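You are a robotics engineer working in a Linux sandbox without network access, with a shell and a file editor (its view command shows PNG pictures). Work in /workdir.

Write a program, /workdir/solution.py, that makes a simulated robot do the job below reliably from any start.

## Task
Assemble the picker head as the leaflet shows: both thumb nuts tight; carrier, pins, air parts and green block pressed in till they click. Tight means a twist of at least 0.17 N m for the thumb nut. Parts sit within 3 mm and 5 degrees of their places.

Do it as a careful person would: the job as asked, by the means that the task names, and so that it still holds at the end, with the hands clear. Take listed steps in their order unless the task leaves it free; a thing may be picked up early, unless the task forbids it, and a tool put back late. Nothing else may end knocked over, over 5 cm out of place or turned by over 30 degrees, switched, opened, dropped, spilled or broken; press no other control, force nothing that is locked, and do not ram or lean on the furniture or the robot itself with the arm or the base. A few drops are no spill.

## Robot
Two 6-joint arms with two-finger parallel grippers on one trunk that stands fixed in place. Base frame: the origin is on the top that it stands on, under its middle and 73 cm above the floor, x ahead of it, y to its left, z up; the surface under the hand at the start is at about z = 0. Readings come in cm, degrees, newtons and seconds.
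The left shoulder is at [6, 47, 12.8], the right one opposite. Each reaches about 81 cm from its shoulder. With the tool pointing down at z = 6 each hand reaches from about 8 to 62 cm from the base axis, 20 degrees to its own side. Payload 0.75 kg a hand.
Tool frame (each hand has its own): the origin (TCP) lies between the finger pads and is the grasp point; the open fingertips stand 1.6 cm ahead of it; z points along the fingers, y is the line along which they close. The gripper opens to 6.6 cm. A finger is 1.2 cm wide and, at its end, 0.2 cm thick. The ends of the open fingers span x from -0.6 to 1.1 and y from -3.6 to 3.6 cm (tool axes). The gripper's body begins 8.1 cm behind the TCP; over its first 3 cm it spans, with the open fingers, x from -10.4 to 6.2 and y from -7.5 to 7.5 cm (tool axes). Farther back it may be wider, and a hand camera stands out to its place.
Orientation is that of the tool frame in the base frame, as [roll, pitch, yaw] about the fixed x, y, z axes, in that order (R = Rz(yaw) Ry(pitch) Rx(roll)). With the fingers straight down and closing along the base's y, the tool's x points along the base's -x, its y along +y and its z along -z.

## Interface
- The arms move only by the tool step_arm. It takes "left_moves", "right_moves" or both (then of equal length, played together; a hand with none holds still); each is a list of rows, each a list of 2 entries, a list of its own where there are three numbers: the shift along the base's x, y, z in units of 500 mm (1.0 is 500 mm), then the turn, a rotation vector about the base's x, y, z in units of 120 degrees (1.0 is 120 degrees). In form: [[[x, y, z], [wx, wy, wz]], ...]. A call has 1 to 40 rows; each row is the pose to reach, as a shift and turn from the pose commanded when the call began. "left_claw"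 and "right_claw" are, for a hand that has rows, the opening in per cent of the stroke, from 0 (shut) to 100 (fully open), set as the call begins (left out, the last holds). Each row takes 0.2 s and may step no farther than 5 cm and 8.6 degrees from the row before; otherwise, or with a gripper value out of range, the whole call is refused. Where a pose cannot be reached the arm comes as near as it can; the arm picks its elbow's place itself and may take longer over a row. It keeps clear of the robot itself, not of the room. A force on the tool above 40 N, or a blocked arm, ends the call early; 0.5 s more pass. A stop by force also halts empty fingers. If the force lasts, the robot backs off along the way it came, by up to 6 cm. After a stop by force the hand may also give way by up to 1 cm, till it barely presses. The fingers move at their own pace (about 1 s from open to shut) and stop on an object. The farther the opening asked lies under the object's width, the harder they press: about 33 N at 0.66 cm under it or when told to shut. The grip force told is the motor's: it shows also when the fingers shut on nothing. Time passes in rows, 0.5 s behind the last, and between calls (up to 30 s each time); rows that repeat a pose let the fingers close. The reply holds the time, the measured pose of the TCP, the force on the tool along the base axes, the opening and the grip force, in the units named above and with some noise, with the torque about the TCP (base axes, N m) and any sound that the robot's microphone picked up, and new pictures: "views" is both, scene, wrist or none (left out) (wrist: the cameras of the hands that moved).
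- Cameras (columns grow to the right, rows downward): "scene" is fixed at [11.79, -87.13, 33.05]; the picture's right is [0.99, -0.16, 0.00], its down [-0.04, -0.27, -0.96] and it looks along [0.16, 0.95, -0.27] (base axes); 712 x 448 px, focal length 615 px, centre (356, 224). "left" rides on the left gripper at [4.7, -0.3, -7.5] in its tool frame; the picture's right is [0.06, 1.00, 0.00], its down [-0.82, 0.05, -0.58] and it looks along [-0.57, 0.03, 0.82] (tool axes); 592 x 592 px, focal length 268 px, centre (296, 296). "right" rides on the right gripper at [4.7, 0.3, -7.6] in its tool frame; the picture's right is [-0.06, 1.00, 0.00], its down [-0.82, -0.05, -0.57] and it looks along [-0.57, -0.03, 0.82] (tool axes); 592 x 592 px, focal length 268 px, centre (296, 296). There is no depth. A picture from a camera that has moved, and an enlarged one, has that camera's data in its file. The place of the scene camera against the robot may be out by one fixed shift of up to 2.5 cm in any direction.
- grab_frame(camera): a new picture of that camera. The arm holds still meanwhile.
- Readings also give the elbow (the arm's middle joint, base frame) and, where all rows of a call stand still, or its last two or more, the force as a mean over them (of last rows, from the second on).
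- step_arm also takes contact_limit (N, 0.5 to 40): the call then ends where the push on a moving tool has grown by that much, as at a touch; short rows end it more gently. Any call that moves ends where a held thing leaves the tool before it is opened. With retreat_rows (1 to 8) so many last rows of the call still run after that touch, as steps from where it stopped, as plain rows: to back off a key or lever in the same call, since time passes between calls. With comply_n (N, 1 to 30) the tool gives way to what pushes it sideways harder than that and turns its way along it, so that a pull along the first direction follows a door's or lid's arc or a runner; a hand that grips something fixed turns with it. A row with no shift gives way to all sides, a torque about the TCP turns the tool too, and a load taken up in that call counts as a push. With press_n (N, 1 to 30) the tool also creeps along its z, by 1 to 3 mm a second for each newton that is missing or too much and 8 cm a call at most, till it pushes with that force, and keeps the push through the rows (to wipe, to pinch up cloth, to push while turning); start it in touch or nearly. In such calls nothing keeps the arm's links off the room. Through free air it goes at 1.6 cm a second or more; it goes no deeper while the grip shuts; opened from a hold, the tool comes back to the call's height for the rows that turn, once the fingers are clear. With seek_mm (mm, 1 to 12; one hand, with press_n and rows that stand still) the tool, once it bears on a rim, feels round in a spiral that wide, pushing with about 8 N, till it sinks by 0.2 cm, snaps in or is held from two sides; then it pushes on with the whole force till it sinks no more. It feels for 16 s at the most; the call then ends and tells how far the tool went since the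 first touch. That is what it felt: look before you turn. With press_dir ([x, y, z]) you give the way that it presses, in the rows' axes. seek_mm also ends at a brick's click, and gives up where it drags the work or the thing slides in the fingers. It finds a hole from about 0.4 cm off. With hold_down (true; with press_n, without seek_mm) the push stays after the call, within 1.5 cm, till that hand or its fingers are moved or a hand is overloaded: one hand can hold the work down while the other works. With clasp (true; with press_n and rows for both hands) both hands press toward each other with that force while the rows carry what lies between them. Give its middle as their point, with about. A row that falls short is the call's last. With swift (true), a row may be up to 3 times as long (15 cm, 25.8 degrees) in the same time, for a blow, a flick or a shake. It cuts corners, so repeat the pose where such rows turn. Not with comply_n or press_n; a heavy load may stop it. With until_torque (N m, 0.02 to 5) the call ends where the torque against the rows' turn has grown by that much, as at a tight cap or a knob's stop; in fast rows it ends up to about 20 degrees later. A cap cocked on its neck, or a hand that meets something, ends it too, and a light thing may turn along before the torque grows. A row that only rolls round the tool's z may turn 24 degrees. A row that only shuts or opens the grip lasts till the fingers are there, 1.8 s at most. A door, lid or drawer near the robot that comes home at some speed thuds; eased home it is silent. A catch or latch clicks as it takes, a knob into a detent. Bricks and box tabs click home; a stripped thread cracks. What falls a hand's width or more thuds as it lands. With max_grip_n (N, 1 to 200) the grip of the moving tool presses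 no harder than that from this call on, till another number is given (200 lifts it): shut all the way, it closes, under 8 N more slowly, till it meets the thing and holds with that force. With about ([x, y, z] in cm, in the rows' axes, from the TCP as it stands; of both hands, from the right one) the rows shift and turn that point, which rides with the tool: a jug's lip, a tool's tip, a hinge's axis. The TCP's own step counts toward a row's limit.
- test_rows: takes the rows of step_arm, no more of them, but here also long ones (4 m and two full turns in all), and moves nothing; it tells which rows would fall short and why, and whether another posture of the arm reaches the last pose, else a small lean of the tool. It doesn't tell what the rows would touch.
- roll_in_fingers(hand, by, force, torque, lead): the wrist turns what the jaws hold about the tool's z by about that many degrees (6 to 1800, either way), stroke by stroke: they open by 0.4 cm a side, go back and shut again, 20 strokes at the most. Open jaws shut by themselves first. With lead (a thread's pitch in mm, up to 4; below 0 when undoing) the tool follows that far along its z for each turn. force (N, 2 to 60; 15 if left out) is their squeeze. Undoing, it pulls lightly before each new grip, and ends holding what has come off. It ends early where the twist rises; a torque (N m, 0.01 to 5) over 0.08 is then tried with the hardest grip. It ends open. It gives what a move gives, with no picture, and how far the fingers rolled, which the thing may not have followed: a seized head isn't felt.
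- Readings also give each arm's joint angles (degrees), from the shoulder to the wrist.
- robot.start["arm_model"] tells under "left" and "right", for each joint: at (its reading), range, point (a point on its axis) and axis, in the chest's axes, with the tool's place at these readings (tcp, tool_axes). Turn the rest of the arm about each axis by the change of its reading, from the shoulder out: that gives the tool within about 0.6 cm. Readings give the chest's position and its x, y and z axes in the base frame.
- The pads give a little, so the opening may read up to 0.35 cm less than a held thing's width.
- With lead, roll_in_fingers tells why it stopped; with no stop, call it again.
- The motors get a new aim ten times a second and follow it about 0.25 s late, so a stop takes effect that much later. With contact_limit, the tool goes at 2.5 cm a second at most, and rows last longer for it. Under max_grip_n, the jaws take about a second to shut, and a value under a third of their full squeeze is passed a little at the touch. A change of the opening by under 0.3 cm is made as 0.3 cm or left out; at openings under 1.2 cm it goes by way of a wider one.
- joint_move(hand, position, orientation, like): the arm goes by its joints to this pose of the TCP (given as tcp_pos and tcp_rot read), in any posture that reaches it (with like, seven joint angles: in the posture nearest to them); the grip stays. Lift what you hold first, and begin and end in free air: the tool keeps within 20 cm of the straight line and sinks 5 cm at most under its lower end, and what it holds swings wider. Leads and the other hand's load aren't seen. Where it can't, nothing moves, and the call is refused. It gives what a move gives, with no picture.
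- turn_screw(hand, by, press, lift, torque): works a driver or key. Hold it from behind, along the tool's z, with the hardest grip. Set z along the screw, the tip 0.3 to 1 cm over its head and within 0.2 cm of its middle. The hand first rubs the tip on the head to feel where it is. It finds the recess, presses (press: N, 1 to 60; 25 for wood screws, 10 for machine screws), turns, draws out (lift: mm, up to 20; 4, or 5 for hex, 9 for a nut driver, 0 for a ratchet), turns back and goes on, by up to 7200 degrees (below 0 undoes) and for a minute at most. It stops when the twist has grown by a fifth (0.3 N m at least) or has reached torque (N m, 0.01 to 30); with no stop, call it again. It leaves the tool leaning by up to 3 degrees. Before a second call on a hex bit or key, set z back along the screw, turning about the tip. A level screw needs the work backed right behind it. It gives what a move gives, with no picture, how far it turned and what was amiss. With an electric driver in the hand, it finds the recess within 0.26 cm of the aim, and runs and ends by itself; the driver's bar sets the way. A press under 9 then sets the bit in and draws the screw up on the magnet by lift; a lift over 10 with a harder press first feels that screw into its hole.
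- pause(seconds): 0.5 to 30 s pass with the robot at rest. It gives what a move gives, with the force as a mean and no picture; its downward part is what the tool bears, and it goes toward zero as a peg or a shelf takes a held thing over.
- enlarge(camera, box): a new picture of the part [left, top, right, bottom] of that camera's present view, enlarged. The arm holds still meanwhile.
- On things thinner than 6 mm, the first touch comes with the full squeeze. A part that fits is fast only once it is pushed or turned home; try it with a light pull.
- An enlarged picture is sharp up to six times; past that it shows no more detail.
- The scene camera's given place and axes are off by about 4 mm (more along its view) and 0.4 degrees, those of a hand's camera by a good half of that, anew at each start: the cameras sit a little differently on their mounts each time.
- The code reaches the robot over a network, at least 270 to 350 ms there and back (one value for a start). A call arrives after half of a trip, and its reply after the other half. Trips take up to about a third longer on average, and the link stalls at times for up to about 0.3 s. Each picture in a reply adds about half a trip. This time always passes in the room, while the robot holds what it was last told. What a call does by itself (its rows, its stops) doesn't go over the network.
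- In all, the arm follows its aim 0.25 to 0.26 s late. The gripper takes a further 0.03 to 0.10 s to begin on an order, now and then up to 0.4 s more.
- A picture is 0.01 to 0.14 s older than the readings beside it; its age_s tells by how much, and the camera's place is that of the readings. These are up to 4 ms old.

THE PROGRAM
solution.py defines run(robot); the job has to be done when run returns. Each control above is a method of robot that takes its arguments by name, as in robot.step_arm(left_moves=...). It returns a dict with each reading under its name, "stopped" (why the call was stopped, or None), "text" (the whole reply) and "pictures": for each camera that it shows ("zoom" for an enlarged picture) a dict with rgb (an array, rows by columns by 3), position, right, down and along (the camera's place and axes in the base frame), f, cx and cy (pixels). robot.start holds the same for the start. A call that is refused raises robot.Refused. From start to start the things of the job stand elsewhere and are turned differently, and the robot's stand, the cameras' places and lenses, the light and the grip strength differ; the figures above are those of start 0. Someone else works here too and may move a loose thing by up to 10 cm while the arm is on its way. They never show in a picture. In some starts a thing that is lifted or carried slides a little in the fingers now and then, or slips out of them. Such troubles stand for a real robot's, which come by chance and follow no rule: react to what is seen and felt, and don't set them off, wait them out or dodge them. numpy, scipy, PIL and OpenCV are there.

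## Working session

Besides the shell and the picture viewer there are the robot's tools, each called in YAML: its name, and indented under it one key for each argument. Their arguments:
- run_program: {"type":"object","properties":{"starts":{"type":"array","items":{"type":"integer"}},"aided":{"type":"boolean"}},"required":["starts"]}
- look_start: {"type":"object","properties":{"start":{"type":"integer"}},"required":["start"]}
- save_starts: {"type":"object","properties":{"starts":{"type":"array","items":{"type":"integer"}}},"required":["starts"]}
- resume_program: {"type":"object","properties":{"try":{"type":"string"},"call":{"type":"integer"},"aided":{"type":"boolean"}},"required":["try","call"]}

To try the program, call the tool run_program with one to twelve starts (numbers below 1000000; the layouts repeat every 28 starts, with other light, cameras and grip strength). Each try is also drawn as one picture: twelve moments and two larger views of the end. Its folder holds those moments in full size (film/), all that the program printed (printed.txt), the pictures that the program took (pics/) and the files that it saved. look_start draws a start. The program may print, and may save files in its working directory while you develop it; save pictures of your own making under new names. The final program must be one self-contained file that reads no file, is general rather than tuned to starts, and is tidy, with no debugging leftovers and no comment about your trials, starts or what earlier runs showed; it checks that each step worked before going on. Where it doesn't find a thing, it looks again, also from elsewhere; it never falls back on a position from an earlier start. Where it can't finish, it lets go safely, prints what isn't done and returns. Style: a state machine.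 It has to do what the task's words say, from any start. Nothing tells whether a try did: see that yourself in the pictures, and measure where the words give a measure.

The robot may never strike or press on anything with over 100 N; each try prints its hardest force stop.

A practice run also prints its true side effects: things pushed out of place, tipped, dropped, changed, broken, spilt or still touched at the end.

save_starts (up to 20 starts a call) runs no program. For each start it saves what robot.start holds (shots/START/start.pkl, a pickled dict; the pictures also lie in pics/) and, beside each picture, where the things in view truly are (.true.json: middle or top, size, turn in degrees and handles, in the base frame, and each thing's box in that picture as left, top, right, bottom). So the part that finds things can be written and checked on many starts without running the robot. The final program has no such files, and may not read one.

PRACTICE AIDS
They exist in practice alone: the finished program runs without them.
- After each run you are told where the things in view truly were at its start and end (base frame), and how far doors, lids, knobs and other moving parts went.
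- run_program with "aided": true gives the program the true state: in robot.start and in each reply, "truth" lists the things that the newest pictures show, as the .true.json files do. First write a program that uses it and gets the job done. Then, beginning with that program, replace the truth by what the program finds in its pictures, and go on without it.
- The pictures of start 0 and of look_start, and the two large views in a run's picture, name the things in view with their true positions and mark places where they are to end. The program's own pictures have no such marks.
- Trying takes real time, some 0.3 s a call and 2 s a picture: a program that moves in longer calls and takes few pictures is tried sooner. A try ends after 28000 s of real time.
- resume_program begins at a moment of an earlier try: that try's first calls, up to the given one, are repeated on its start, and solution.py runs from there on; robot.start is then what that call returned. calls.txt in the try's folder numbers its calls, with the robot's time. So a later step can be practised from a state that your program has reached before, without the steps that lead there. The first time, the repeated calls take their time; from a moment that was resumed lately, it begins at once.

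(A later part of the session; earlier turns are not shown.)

```bash
cd /workdir; cat src/f_find.py src/g_plan.py
```

```text
# ----------------------------------------------------------------------------
# Finding parts in views.
# ----------------------------------------------------------------------------

# The least qualities of a fit for a part in its seat, a pin in the rack, a loose part, and one that needs no second look.
SEATED, RACKED, THERE, SURE = 0.4, 0.62, 0.58, 0.74


def quality(kind, fit, views, blockers):
    """How well a fitted part agrees with the views, in its edges and its colours, from 0 to 1."""
    inside, outside = colour_match(kind.shape, fit.pose, views, kind.hue, blockers)
    return (0.7 * fit.score + 0.3 * inside - 0.3 * outside) * min(1.0, fit.count / 15)


def blurs(views, t, sizes):
    """Sizes in cm at pose t, as pixels of the view that shows it largest."""
    return np.maximum(np.array(sizes) * max(v.f / norm(v.pose[:3, 3] - t[:3, 3]) for v in views), 1.25)


def climb(world, kind, match, views, blockers, grain):
    """Turns a matched pose step by step, for as long as it matches better."""
    for size in np.array([0.5, 0.25]) / kind.radius:
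        for _ in range(3):
            t = match[1]
            trials = [world.lowered(kind, twisted(t, np.r_[0, 0, 0, sign * size * axis], t[:3, 3]))
                      for axis in t[:3, :3].T[:3 if kind.fold else 2] for sign in (1, -1)]
            best = max((match_on_level(kind.shape, u, views, 0.5, 0.25, blockers, grain) for u in trials),
                       key=lambda m: m[0])
            if best[0] < match[0] + 0.005:
                break
            match = best
    return match


def resting_matches(world, kind, views, point, radius, blockers, grain):
    """The best match of each way that a part may lie within radius of a point, best first."""
    step = min(30, 60 / kind.radius)
    matches = []
    for up in kind.ups:
        for yaw in kind.yaws(up, step):
            t = world.lowered(kind, pose(point, turn(EZ, yaw) @ swing(up, EZ)))
            matches.append(match_on_level(kind.shape, t, views, radius, 0.25, blockers, grain))
    return sorted(matches, key=lambda m: -m[0])


def fit_resting(world, kind, t, views, blockers):
    """Fits a part that rests on the bench, starting from pose t. Gives its quality and pose."""
    for blur in blurs(views, t, ((0.2, 0.12), (0.1, 0.07), (0.05, 0.04))):
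        covariance = spread((0.4, 0.4, 0.06), 5) + kind.rolling(t)
        fit = fit_shape(kind.shape, t, views, covariance, blockers, blur, world.lowered(kind, t), most=250)
        t = fit.pose
    afloat = abs((t - world.lowered(kind, t))[2, 3])
    return quality(kind, fit, views, blockers) - 0.1 * ramp(afloat, 0.12, 0.35), t


def fit_flat(world, kind, t, views, blockers):
    """The quality and pose of a part near pose t, given that it rests on one level and leans on nothing."""
    t = world.settled(kind, t)
    covariance = spread((0.2, 0.2, 0.03), (0.15, 0.15, 4)) + kind.rolling(t)
    fit = fit_shape(kind.shape, t, views, covariance, blockers, blurs(views, t, (0.12, 0.07, 0.05, 0.04)), most=250)
    return quality(kind, fit, views, blockers), fit.pose


def recognise(world, kind, views, guess, radius, but=()):
    """The quality and pose of the best part of this kind that lies within radius of a guessed pose."""
    point = guess[:3, 3]
    blockers = world.blockers(but)
    grain = max(0.1, radius / 25, 1.2 * min(norm(v.pose[:3, 3] - point) / v.f for v in views))
    matches = resting_matches(world, kind, views, point, radius, blockers, grain)
    chosen = []
    for match in matches:
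        if len(chosen) < 3 and match[0] > 0.7 * matches[0][0] and all(differ(kind, match[1], m[1]) for m in chosen):
            chosen.append(match)
    starts = []
    for match in chosen:
        tipped = world.settled(kind, match[1])
        if differ(kind, tipped, match[1], 0.1, 4):
            starts.append(match_on_level(kind.shape, tipped, views, 0.6, 0.25, blockers, grain)[1])
        starts.append(climb(world, kind, match, views, blockers, grain)[1])
    fits = [fit_resting(world, kind, t, views, blockers) for t in [guess] + starts]
    free = max(fits, key=lambda f: f[0] + 0.02 * (f is fits[0]))
    fits = [fit_resting(world, kind, world.lowered(kind, free[1] @ like), views, blockers) for like in kind.likenesses[1:]]
    free = max([free] + fits, key=lambda f: f[0])
    if np.ptp(world.floor(apply(free[1], kind.points))) > 0.1:
        return free
    flat = fit_flat(world, kind, free[1], views, blockers)
    return flat if flat[0] > free[0] - 0.05 else free


def agreement(world, part, views):
    """How well the views agree with a part that lies just where it is believed to, by edges of its own."""
    views = world.unexplained(views, [part])
    blockers, blur = world.blockers([part]), blurs(views, part.pose, (0.08, 0.05, 0.04))
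    fit = fit_shape(part.kind.shape, part.pose, views, spread(0.06, 1.5), blockers, blur)
    return quality(part.kind, fit, views, blockers) * world.admits(part)


def worth(view, points, blockers):
    """How much a view tells of what lies at each point, from 0 to 1."""
    sight = view.pose[:3, 3] - points
    distance = np.linalg.norm(sight, axis=1)
    return view.shows(points, blockers, 8) * np.minimum(25 / distance, 1) ** 2 * ramp(sight[:, 2] / distance, 0.4, 0.65)


class Tile:
    """A square of the bench: its cells, and the views of it, each with a cell that it shows and its worth at each."""

    HALF, GRAIN = 3.0, 0.15

    def __init__(self, world, middle, views, blockers):
        self.cells = level_grid(self.HALF, self.GRAIN) + middle
        points, size = self.cells.reshape(-1, 3), self.cells.shape[:2]
        points[:, 2] = world.floor(points)
        free = np.all([solid.gap(points + height * EZ) > 0 for solid in blockers for height in (0.4, 1.0)], 0)
        self.seen = []
        for view in views:
            worths = cv2.blur(worth(view, points + 1.2 * EZ, blockers).reshape(size), (9, 9)) ** 2 * free.reshape(size)
            if worths.mean() > 0.03:
                bare = copy.copy(view)
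                bare.blinds = []
                self.seen.append((bare, np.tensordot(worths, self.cells) / worths.sum(), worths))
        self.seen = sorted(self.seen, key=lambda s: -s[2].sum())[:3]

    def possible(self, kind):
        """The cells that have this kind's hue close by or, if it has none, unknown edges in all directions."""
        around = level_grid(self.HALF + 15 * self.GRAIN, self.GRAIN) + self.cells[20, 20] + EZ
        near = np.ones((1 + 2 * int(4 * min(kind.radius, 3.7)),) * 2)
        signs = []
        for view, _, worths in self.seen:
            pixels = view.project(around)
            if kind.hue < DARK:
                layers = [cv2.blur(colour_shares(view.sample(pixels))[kind.hue], (4, 4))]
            else:
                layers = [cv2.remap(edges, np.float32(pixels), None, cv2.INTER_LINEAR) / 255 for edges in view.maps(1)[:8:2]]
            signs.append(np.min([cv2.dilate(layer, near) for layer in layers], 0)[15:-15, 15:-15] * (worths > 0.1))
        return np.max(signs, 0) > 0.5

    def matches(self, kind):
        """The best score and pose here of each way that a part may lie."""
        possible = self.possible(kind)
        for up in kind.ups if possible.any() else ():
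            for yaw in kind.yaws(up, min(20, 60 / kind.radius)):
                axes = turn(EZ, yaw) @ swing(up, EZ)
                height = -EZ * (kind.corners @ axes[2]).min()
                scores = sum(worths * shift_scores(kind.shape, pose(anchor + height, axes), view, self.cells - anchor,
                                                   0.25, (), self.GRAIN) for view, anchor, worths in self.seen)
                scores = possible * (scores + 0.05) / (sum(worths for _, _, worths in self.seen) + 0.2)
                best = np.unravel_index(scores.argmax(), scores.shape)
                yield float(scores[best]), pose(self.cells[best] + height, axes)


def bench_tiles(world, views):
    views, blockers = world.unexplained(views), world.blockers()
    tiles = [Tile(world, (x, y, 0), views, blockers) for x in range(-33, 16, 6) for y in range(-39, 34, 6)]
    return [tile for tile in tiles if tile.seen]


def best_views(world, views, point):
    """The three views, or fewer, that show a point best; the very best comes last."""
    worths = np.array([worth(view, point[None], world.blockers())[0] for view in views])
    return [views[k] for k in np.argsort(worths)[-3:] if worths[k] > 0.4 * worths.max(initial=0)]


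class Sightings:
    """The places on the bench that look like a part of one kind. They are fitted only as they are asked for."""

    def __init__(self, world, kind, views, tiles):
        self.world, self.kind, self.views = world, kind, views
        self.places, self.fits = [], {}
        for _, t in sorted((match for tile in tiles for match in tile.matches(kind)), key=lambda m: -m[0])[:400]:
            if all(norm((t - other.pose)[:2, 3]) > max(0.8 * kind.radius, 1.8) for other in self.places):
                self.places.append(Part(kind, t))

    def is_free(self, part):
        return self.world.admits(part) and not any(part.overlaps(other) for other in self.world.parts)

    def best(self, count):
        """The qualities and parts in the most likely places that no known part takes up, best first."""
        places = list(itertools.islice(filter(self.is_free, self.places), count))
        for place in places:
            views = [] if place in self.fits else best_views(self.world, self.views, place.pose[:3, 3])
            if views:
                part = Part(self.kind, recognise(self.world, self.kind, views, place.pose, 1.0)[1], views)
                self.fits[place] = agreement(self.world, part, views), part
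        fits = [self.fits[place] for place in places if place in self.fits]
        return sorted((f for f in fits if self.is_free(f[1])), key=lambda f: -f[0])


def racked_pins(world, views):
    """The pins that the views show standing in the rack, other than those that are known."""
    pins = []
    for hole in PIN_HOLES:
        pin = Part(PIN, pose((*hole, RACK_TOP - 0.88 + PIN.height / 2)), racked=True)
        chosen = best_views(world, views, pin.pose[:3, 3] + EZ)
        if chosen and not any(pin.overlaps(other) for other in world.parts) and agreement(world, pin, chosen) > RACKED:
            pins.append(pin)
    return pins


def find_parts(world, kinds, views):
    """Adds a part for each of the listed kinds to the world, the clearest first. Gives those that are in doubt."""
    tiles, kinds, doubtful = bench_tiles(world, views), list(kinds), []
    sightings = {kind: Sightings(world, kind, views, tiles) for kind in dict.fromkeys(kinds)}
    while kinds:
        found = [f for kind in dict.fromkeys(kinds) for f in sightings[kind].best(2 + kinds.count(kind))]
        score, part = max(found, key=lambda f: f[0], default=(0, None))
        if score < THERE - 0.1:
            break
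        kinds.remove(part.kind)
        world.parts.append(part)
        if score < SURE:
            doubtful.append(part)
    return doubtful


def nearest_twin(kind, t, like):
    """Of the poses that are the same as t for this kind of part, the one turned most like another pose."""
    twins = t @ kind.twins()
    best = twins[np.argmax(np.einsum("nij,ij->n", twins[:, :3, :3], like[:3, :3]))]
    return best if kind.fold else pose(best[:3, 3], swing(like[:3, 2], best[:3, 2]) @ like[:3, :3])


def differ(kind, a, b, cm=1.0, degrees=35):
    change = twist_between(a, nearest_twin(kind, b, a))
    return norm(change[:3]) > cm or math.degrees(norm(change[3:])) > degrees


def grip_point(t):
    """Where the pads hold a part that has pose t in the tool's frame."""
    along = (FINGERTIP / 2 - t[:3, 3]) @ t[:3, 2]
    return t[:3, 3] + t[:3, 2] * along * (abs(t[1, 2]) < 0.7)


def squeezed(kind, t):
    """A part's pose in the tool's frame once the pads have squared and centred it."""
    closing = max((sign * axis for axis in t[:3, :3].T for sign in (1, -1)), key=lambda v: v[1])
    if not kind.fold and abs(t[1, 2]) < 0.7:
        closing = unit(cross(t[:3, 2], cross(EY, t[:3, 2])))
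    return twisted(t, np.r_[0, -grip_point(t)[1], 0, rotvec(swing(closing, EY))], grip_point(t))


def fit_held(arm, kind, in_hand, views, blockers):
    """The quality and the pose in the tool's frame of a held part, which may have slid or swung between the pads.

    The spring's outline tells little, so it is taken to have moved only on strong evidence.
    """
    tool = arm.tool()
    frame = block_diag(tool[:3, :3], tool[:3, :3])
    per_cm = views[-1].f / norm(views[-1].pose[:3, 3] - tool[:3, 3])
    play, evidence = (0.02, 0.12) if kind is SPRING else (0.1, 0.04)

    def fitted(start, looseness):
        covariance = frame @ spread((looseness, 0.04, looseness), (15 * play, 40 * looseness, 15 * play)) @ frame.T
        t, blur = tool @ start, blurs(views, tool, (0.12, 0.08, 0.05, 0.03))
        fits = [fit_shape(kind.shape, t @ like, views, covariance + kind.rolling(t), blockers, blur,
                          centre=apply(tool, grip_point(start))) for like in kind.likenesses]
        fit = max(fits, key=lambda f: f.score + 0.03 * (f is fits[0]))
        return quality(kind, fit, views, blockers), inv(tool) @ fit.pose

    trials = []
    for degrees in (-30, -20, -10, 0, 10, 20, 30):
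        for depth in (-0.5, 0, 0.5, 1.0):
            t = tool @ twisted(in_hand, np.r_[0, 0, depth, 0, math.radians(degrees), 0], FINGERTIP / 2)
            score, slide = best_slide(slide_scores(kind.shape, t, views[-1], 14, 4, 0.25, blockers), 4, 60)
            trials.append((score - 0.0005 * abs(degrees) - 0.03 * abs(depth),
                           inv(tool) @ shifted(t, views[-1].pose[:3, 1] * slide[1] / per_cm)))
    kept = fitted(in_hand, play)
    moved = max((fitted(t, 0.3) for _, t in sorted(trials, key=lambda m: -m[0])[:2]), key=lambda f: f[0])
    return moved if moved[0] > kept[0] + evidence else kept


def refit(world, part, views, covariance=spread((0.2, 0.2, 0.05), 4)):
    """Corrects the pose of the carrier, which sways and tips on its rod."""
    blur = blurs(views, part.pose, (0.2, 0.14, 0.09, 0.06, 0.04, 0.03))
    fit = max((fit_shape(part.kind.shape, part.pose, views[-1:], covariance, world.solids([part]), blur[first:])
               for first in (0, 3)), key=lambda f: f.score)
    if fit.score > 0.4:
        part.put(fit.pose)
    return fit


def fit_seated(world, part, seat, views):
    """The quality and the pose of a part that should be in its seat, but may stand proud of it or lean."""
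    kind, home = part.kind, seat.pose
    blockers = world.bench.solids + world.solids([part])
    if kind is PISTON:
        blockers = [Well(seat.mouth(), BORE)]
    blur = blurs(views, home, (0.15, 0.1, 0.06, 0.04))
    fits = []
    for height in np.arange(0, seat.entry + 0.3, max(0.35, seat.entry / 8)):
        for like in kind.likenesses:
            t = lifted(home, height) @ like
            foot = t[:3, 3] - EZ * kind.height / 2
< truncated lines 295-357 >
... along which the hand, and the part that it holds, touch nothing; or None.

    Away from its ends the path stays high enough to pass over parts that are not where they were seen.
    """
    ends = [arm.tool()[:2, 3], arm.tool(goal)[:2, 3]]
    lowest = np.vstack([FINGERTIP, apply(in_hand, held.kind.points)]) if held else FINGERTIP[None]

    def room(q):
        tool = arm.tool(q)
        points = apply(tool, lowest)
        if points[:, 2].min() < min(7, 3 * min(norm(tool[:2, 3] - end) for end in ends)):
            return -np.inf
        least = world.hand_room(tool, arm.opening, [held])
        return min(least, world.room(points, 0.8, [held])) if held else least

    @functools.lru_cache(maxsize=None)
    def is_clear(a, b):
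        steps = [stops[a]] + joint_path(arm, stops[[a, b]])
        halves = [(u + v) / 2 for u, v in zip(steps, steps[1:])]
        return all(room(q) >= enough for q in steps[:0:-3] + halves + steps[1:])

    enough, stops = min(1.5, room(arm.q) - 0.15, room(goal) - 0.15), waypoints(arm, goal)
    lengths = 0.05 + np.linalg.norm((stops[:, None] - stops) * (1, 1, 1, 0.4, 0.4, 0.3), axis=2)
    while True:
        route, before = [1], dijkstra(lengths, indices=0, return_predecessors=True)[1]
        while route[0] > 0:
            route.insert(0, before[route[0]])
        if route[0] < 0:
            return None
        blocked = next(((a, b) for a, b in zip(route, route[1:]) if not is_clear(a, b)), None)
        if blocked is None:
            return joint_path(arm, stops[route])
        lengths[blocked] = np.inf


def viewpoints(world, arms, point, distance, avoid=(), slant=15):
    """Arms and tool poses from which the camera sees a point, best first.

    The line of sight leans about slant degrees from upright, and away from the directions in avoid.
    """
    axes = np.array([tool_down(yaw, tilt) for yaw in range(0, 360, 15) for tilt in range(-50, 41, 10)])
    options = []
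    for arm in arms:
        tools = np.tile(np.eye(4), (len(axes), 1, 1))
        tools[:, :3, :3], tools[:, :3, 3] = axes, point - axes @ (arm.mount()[:3, 3] + distance * SIGHT)
        q, sight = arm.postures(tools), axes @ SIGHT
        costs = strain(q) + 0.25 * np.nan_to_num(np.abs(q - arm.q).max(1))
        costs += ((np.degrees(np.arccos(-sight[:, 2])) - slant) / 25) ** 2
        for direction in avoid:
            costs += 2 * ramp(sight @ direction, 0.8, 0.98)
        options += [(cost, arm, tool) for cost, tool in zip(costs, tools) if cost < 8]
    for _, arm, tool in sorted(options, key=lambda option: option[0]):
        eye = apply(tool, arm.mount()[:3, 3])
        blockers = world.bench.solids + list(world.furniture.values())
        blockers += [s for s in world.solids() if norm(s.centre - point) > 2.5]
        if (tool[2, 3] > 7 and world.hand_room(tool, STROKE) > 1.5
                and not any(s.hides((point + 0.3 * EZ)[None], eye, 0.1)[0] for s in blockers if s.gap(point) > 0.3)):
            yield arm, tool


@functools.lru_cache(maxsize=None)
def grips_of(kind):
    """The tool's poses in a part's frame that hold it, one of each set of twins, and the widths held."""
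    grips, widths = [], []
    for closing, width, height, reach in kind.holds:
        angles = range(0, 180 if kind.fold else 1, 15) if closing[2] else (0, 4, 8, *np.arange(15, 181, 7.5), 38, 41, 49, 52)
        for angle in angles:
            ahead = turn(closing, angle) @ (EX if closing[2] else -EZ)
            for y in (closing, -closing):
                axes = np.array([cross(y, ahead), y, ahead]).T
                tip = FINGERTIP * (kind is not NUT, 1, 1)
                grip = pose(EZ * (height - kind.height / 2) + reach * ahead - axes @ tip, axes)
                points = apply(grip, hand_points(width)[0])
                if min(s.gap(points).min() for s in kind.shape.solids) > -0.13:
                    grips.append(grip)
                    widths.append(width)
    return np.array(grips), np.array(widths)


def screw_stroke(arm, seat):
    """The tool's poses, 6 degrees apart, along the longest clockwise stroke that the arm can give a nut at its seat."""
    best = (-np.inf, None)
    _, _, height, reach = NUT.holds[0]
    for tilt in (0, -5, 5, -9, 9, -13, 13):
        axes = tool_down(0, tilt)
        grip = pose(EZ * (height - NUT.height / 2) + axes @ EZ * (reach - FINGERTIP[2]), axes)
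        tools = np.array([seat @ pose(r=turn(EZ, -yaw)) @ grip for yaw in range(0, 540, 6)])
        q = arm.postures(lifted(tools, 0.7))
        good = (strain(q[1:]) < 2) & (np.abs(np.diff(q, axis=0)).max(1) < 0.2)
        for first in range(60):
            count = int(np.cumprod(good[first:first + 27]).sum())
            merit = count - 0.3 * abs(tilt) - np.nan_to_num(abs(q[first + count // 2, 5]))
            if count >= 10 and merit > best[0]:
                best = merit, tools[first:first + count + 1]
    if best[1] is None:
        raise Trouble("the arm cannot turn it")
    return best[1]


def steadying_grip(world, arm, host):
    """The tool's pose that holds the carrier by two sides, lying low and coming from the arm's own side."""
    options = []
    for yaw in range(0, 360, 90):
        for lean in (82, 74, 66):
            axes = tool_down(yaw, -lean)
            tip = host.pose[:3, 3] + 0.4 * EZ - 0.3 * unit(axes[:, 2] * (1, 1, 0))
            tool = pose(tip - axes @ FINGERTIP, axes)
            cost = strain(arm.postures([tool, tool @ pose(-BACK_OFF * EZ)])).sum() + arm.side * axes[1, 2] - lean / 50
            if world.hand_room(tool, 5.6, [host]) > 0:
                options.append((cost, tool))
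    cost, tool = min(options, key=lambda option: option[0], default=(np.inf, None))
    if cost > 8:
        raise Trouble("the carrier cannot be steadied")
    return tool


def tamping_pose(world, part):
    """The arm and the tool's pose that set the tips of the shut fingers on top of a part."""
    top = apply(part.pose, EZ * part.kind.height / 2)
    axes = [tool_down(yaw, tilt) for yaw in range(0, 360, 15) for tilt in (-16, -8, 0, 8, 16)]
    tools = np.array([pose(top - r @ FINGERTIP, r) for r in axes])
    options = []
    for arm in world.free_arms():
        costs = strain(arm.postures(tools)) + strain(arm.postures(lifted(tools, 3))) + 30 * (1 + tools[:, 2, 2])
        options += [(cost, arm, tool) for cost, tool in zip(costs, tools) if cost < 10]
    for _, arm, tool in sorted(options, key=lambda option: option[0]):
        if world.hand_room(lifted(tool, -0.5), 0.0, [part]) > 0:
            return arm, tool
    raise Trouble("there is no room to press it")


def free_spots(world, part):
    """Level places where a part can be laid down, the roomiest first."""
    ring = np.vstack([circle(r, 12) for r in np.arange(0.5, part.kind.radius + 1, 0.7)])
    spots, chosen = [], []
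    for x, y in itertools.product((-13.0, -10.0, -21.0, -25.0), np.arange(-27.0, 28, 3)):
        floors = world.floor(ring + (x, y))
        if np.ptp(floors) < 0.1 and world.room(np.c_[ring + (x, y), floors + 1.2], 0, [part], 6) > 1.1:
            near = min([norm(s.centre[:2] - (x, y)) - s.radius for s in world.solids([part])] + [8])
            spots.append((near + 2 * (floors[0] > 0), np.array([x, y, floors[0]])))
    for _, spot in sorted(spots, key=lambda s: -s[0]):
        if len(chosen) < 8 and all(norm(spot - other) > 6.5 for other in chosen):
            chosen.append(spot)
    return chosen


def rolled(kind, t, direction):
    """The pose of a round part, rolled so that its x comes as near as it can to a direction."""
    y = cross(t[:3, 2], direction)
    if kind.fold or norm(y) < 0.1:
        return t
    return pose(t[:3, 3], np.array([cross(unit(y), t[:3, 2]), unit(y), t[:3, 2]]).T)


class Leg:
    """One carry: the tool's poses where an arm takes a part and leaves it, and the part's pose there."""

    def __init__(self, part, arm, pick, opening, width, place, end, final, cost):
        self.part, self.arm, self.pick, self.opening, self.width = part, arm, pick, opening, width
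        self.place, self.end, self.final, self.cost = place, end, final, cost


class Planner:
    """Finds the cheapest chain of carries from where a part lies to its seat, setting it down on the way if need be.

    A station is a pose of the part: 0 is where it lies, 1 its seat, the others are free spots. An option is a grip by
    one arm at one station; options with the same key hold the part alike. Room is checked only for chosen options.
    """

    def __init__(self, world, part, seat, set_down_cost, banned, holder=None):
        self.world, self.part, self.seat, self.banned = world, part, seat, banned
        self.set_down_cost = set_down_cost
        self.grips, self.widths = grips_of(part.kind)
        self.stations, self.tools = [], np.zeros((0, 4, 4))
        self.station, self.key, self.cost = np.zeros(0, int), np.zeros(0, int), np.zeros(0)
        self.openings = {}
        if holder:
            self._add_held(holder)
        else:
            self._add([rolled(part.kind, part.pose, cross(EZ, part.pose[:3, 2]))], HOVER, 42)
        self._add([lifted(seat.pose, seat.drop)], seat.entry - seat.drop + 1.0, 6)
        at_seat = self.tools[self.station == 1]
        costs = (np.degrees(np.arccos(np.clip(-at_seat[:, 2, 2], -1, 1))) / seat.tilt) ** 2
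        if part.kind.height > 1.3 * part.kind.radius:
            costs += 1.5 * ramp(-at_seat[:, 2, :3] @ TO_FINGERTIPS, 0.9, 0.97)
        self.cost[self.station == 1] += costs

    def _add_held(self, arm):
        """Makes the grip that an arm has on the part the only option at the first station."""
        tool = arm.tool()
        t = rolled(self.part.kind, self.part.pose, tool[:3, 1])
        self.stations, self.tools, self.openings = [t], tool[None], {0: STROKE}
        self.station, self.cost = np.array([0]), np.array([0.0])
        self.key = np.array([2 * len(self.grips) + self.world.arms.index(arm)])
        self.grips, self.widths = np.r_[self.grips, [inv(t) @ tool]], np.r_[self.widths, arm.opening + 0.1]

    def _add(self, poses, hover, skew_limit):
        """Adds stations that differ from the first one by a shift and a turn about the upright."""
        tools = poses[0] @ self.part.kind.twins()[:, None] @ self.grips
        grips = np.broadcast_to(np.arange(len(self.grips)), tools.shape[:2])
        usable = (tools[..., 2, 2] < -0.45) & (np.abs(tools[..., 2, 1]) < math.sin(math.radians(skew_limit)))
        tools, grips = tools[usable], grips[usable]
        points, wanted = hand_points(3.0)
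        usable = (tools[:, 2, :3] @ points.T + tools[:, 2, 3:] - wanted).min(1) > -0.35
        tools, grips = tools[usable], grips[usable]
        costs = (np.arccos(np.clip(-tools[:, 2, 2], -1, 1)) / 1.0) ** 2 + (tools[:, 2, 1] / 0.35) ** 2
        costs += 2 * np.abs(self.grips[grips, 2, 1])
        tools = (np.array(poses) @ inv(poses[0]))[:, None] @ tools
        stations = len(self.stations) + np.arange(len(poses))
        self.stations += poses
        for arm in self.world.free_arms():
            over = arm.postures(lifted(tools, hover))
            total = costs + 0.5 * (strain(arm.postures(tools)) + strain(over))
            if not stations[0]:
                total += 0.2 * np.minimum(np.nan_to_num(np.abs(over - arm.q).max(-1)), 1)
            rows, columns = np.nonzero(total < 9)
            self.tools = np.r_[self.tools, tools[rows, columns]]
            self.station = np.r_[self.station, stations[rows]]
            self.key = np.r_[self.key, 2 * grips[columns] + self.world.arms.index(arm)]
            self.cost = np.r_[self.cost, total[rows, columns]]

    def _add_spots(self):
        kind, spots = self.part.kind, free_spots(self.world, self.part)
        for up in kind.rests:
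            axes = swing(up, EZ)
            height = -(kind.corners @ axes[2]).min()
            poses = [pose(spot + EZ * height, turn(EZ, yaw) @ axes) for spot in spots for yaw in kind.yaws(up, 20)]
            if poses:
                self._add(poses, HOVER, 6)

    def _check(self, option):
        """Adds to an option's cost what its lack of room is worth, and chooses how wide the fingers open there."""
        tool, station, arm = self.tools[option], self.station[option], self.world.arms[self.key[option] % 2]
        width, choices = self.widths[self.key[option] // 2], []
        for margin, cost in ((0.7, 0),) if station == 1 else ((1.5, 0), (0.8, 0.5)):
            opening = min(width + margin, STROKE)
            room = self.world.hand_room(tool, opening, [self.part])
            choices.append((cost + (max(0.12 - room, 0) / 0.15) ** 2 if room > -0.5 else np.inf, opening))
        cost, self.openings[option] = min(choices)
        for hand, other in self.banned:
            cost += 2.5 * (hand == arm.hand and norm(twist_between(tool, other) * (0.5, 0.5, 0.5, 4, 4, 4)) < 1)
        self.cost[option] += cost

    def _cheapest(self):
        """The cost and the options of the cheapest chain."""
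        def least(index, values, size):
            table = np.full(size, np.inf)
            np.minimum.at(table, index, values)
            return table

        taking = [np.where(self.station == 0, self.cost, np.inf)]
        leaving = []
        for _ in range(4 if len(self.stations) > 2 else 1):
            leaving.append(self.cost + least(self.key, taking[-1], 2 * len(self.grips))[self.key])
            lying = least(self.station, leaving[-1], len(self.stations))[self.station]
            taking.append(np.where(self.station > 1, lying + self.set_down_cost + self.cost, np.inf))
        totals = [np.where(self.station == 1, costs, np.inf).min(initial=np.inf) for costs in leaving]
        chain, station = [], 1
        if np.isfinite(min(totals)):
            for leg in range(int(np.argmin(totals)), -1, -1):
                leave = np.where(self.station == station, leaving[leg], np.inf).argmin()
                take = np.where(self.key == self.key[leave], taking[leg], np.inf).argmin()
                chain, station = [take, leave] + chain, self.station[take]
        return min(totals), chain

    def _solve(self):
        while True:
            total, chain = self._cheapest()
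            unchecked = [option for option in chain if option not in self.openings]
            if not unchecked:
                return total, chain
            for option in set(unchecked):
                self._check(option)

    def first_leg(self):
        """The first carry of the cheapest chain, or None."""
        total, chain = self._solve()
        if total > self.set_down_cost + 1:
            self._add_spots()
            total, chain = self._solve()
        if not chain:
            return None
        take, leave = chain[:2]
        return Leg(self.part, self.world.arms[self.key[take] % 2], self.tools[take], self.openings[take],
                   self.widths[self.key[take] // 2], self.tools[leave], self.stations[self.station[leave]],
                   len(chain) == 2, total)
```

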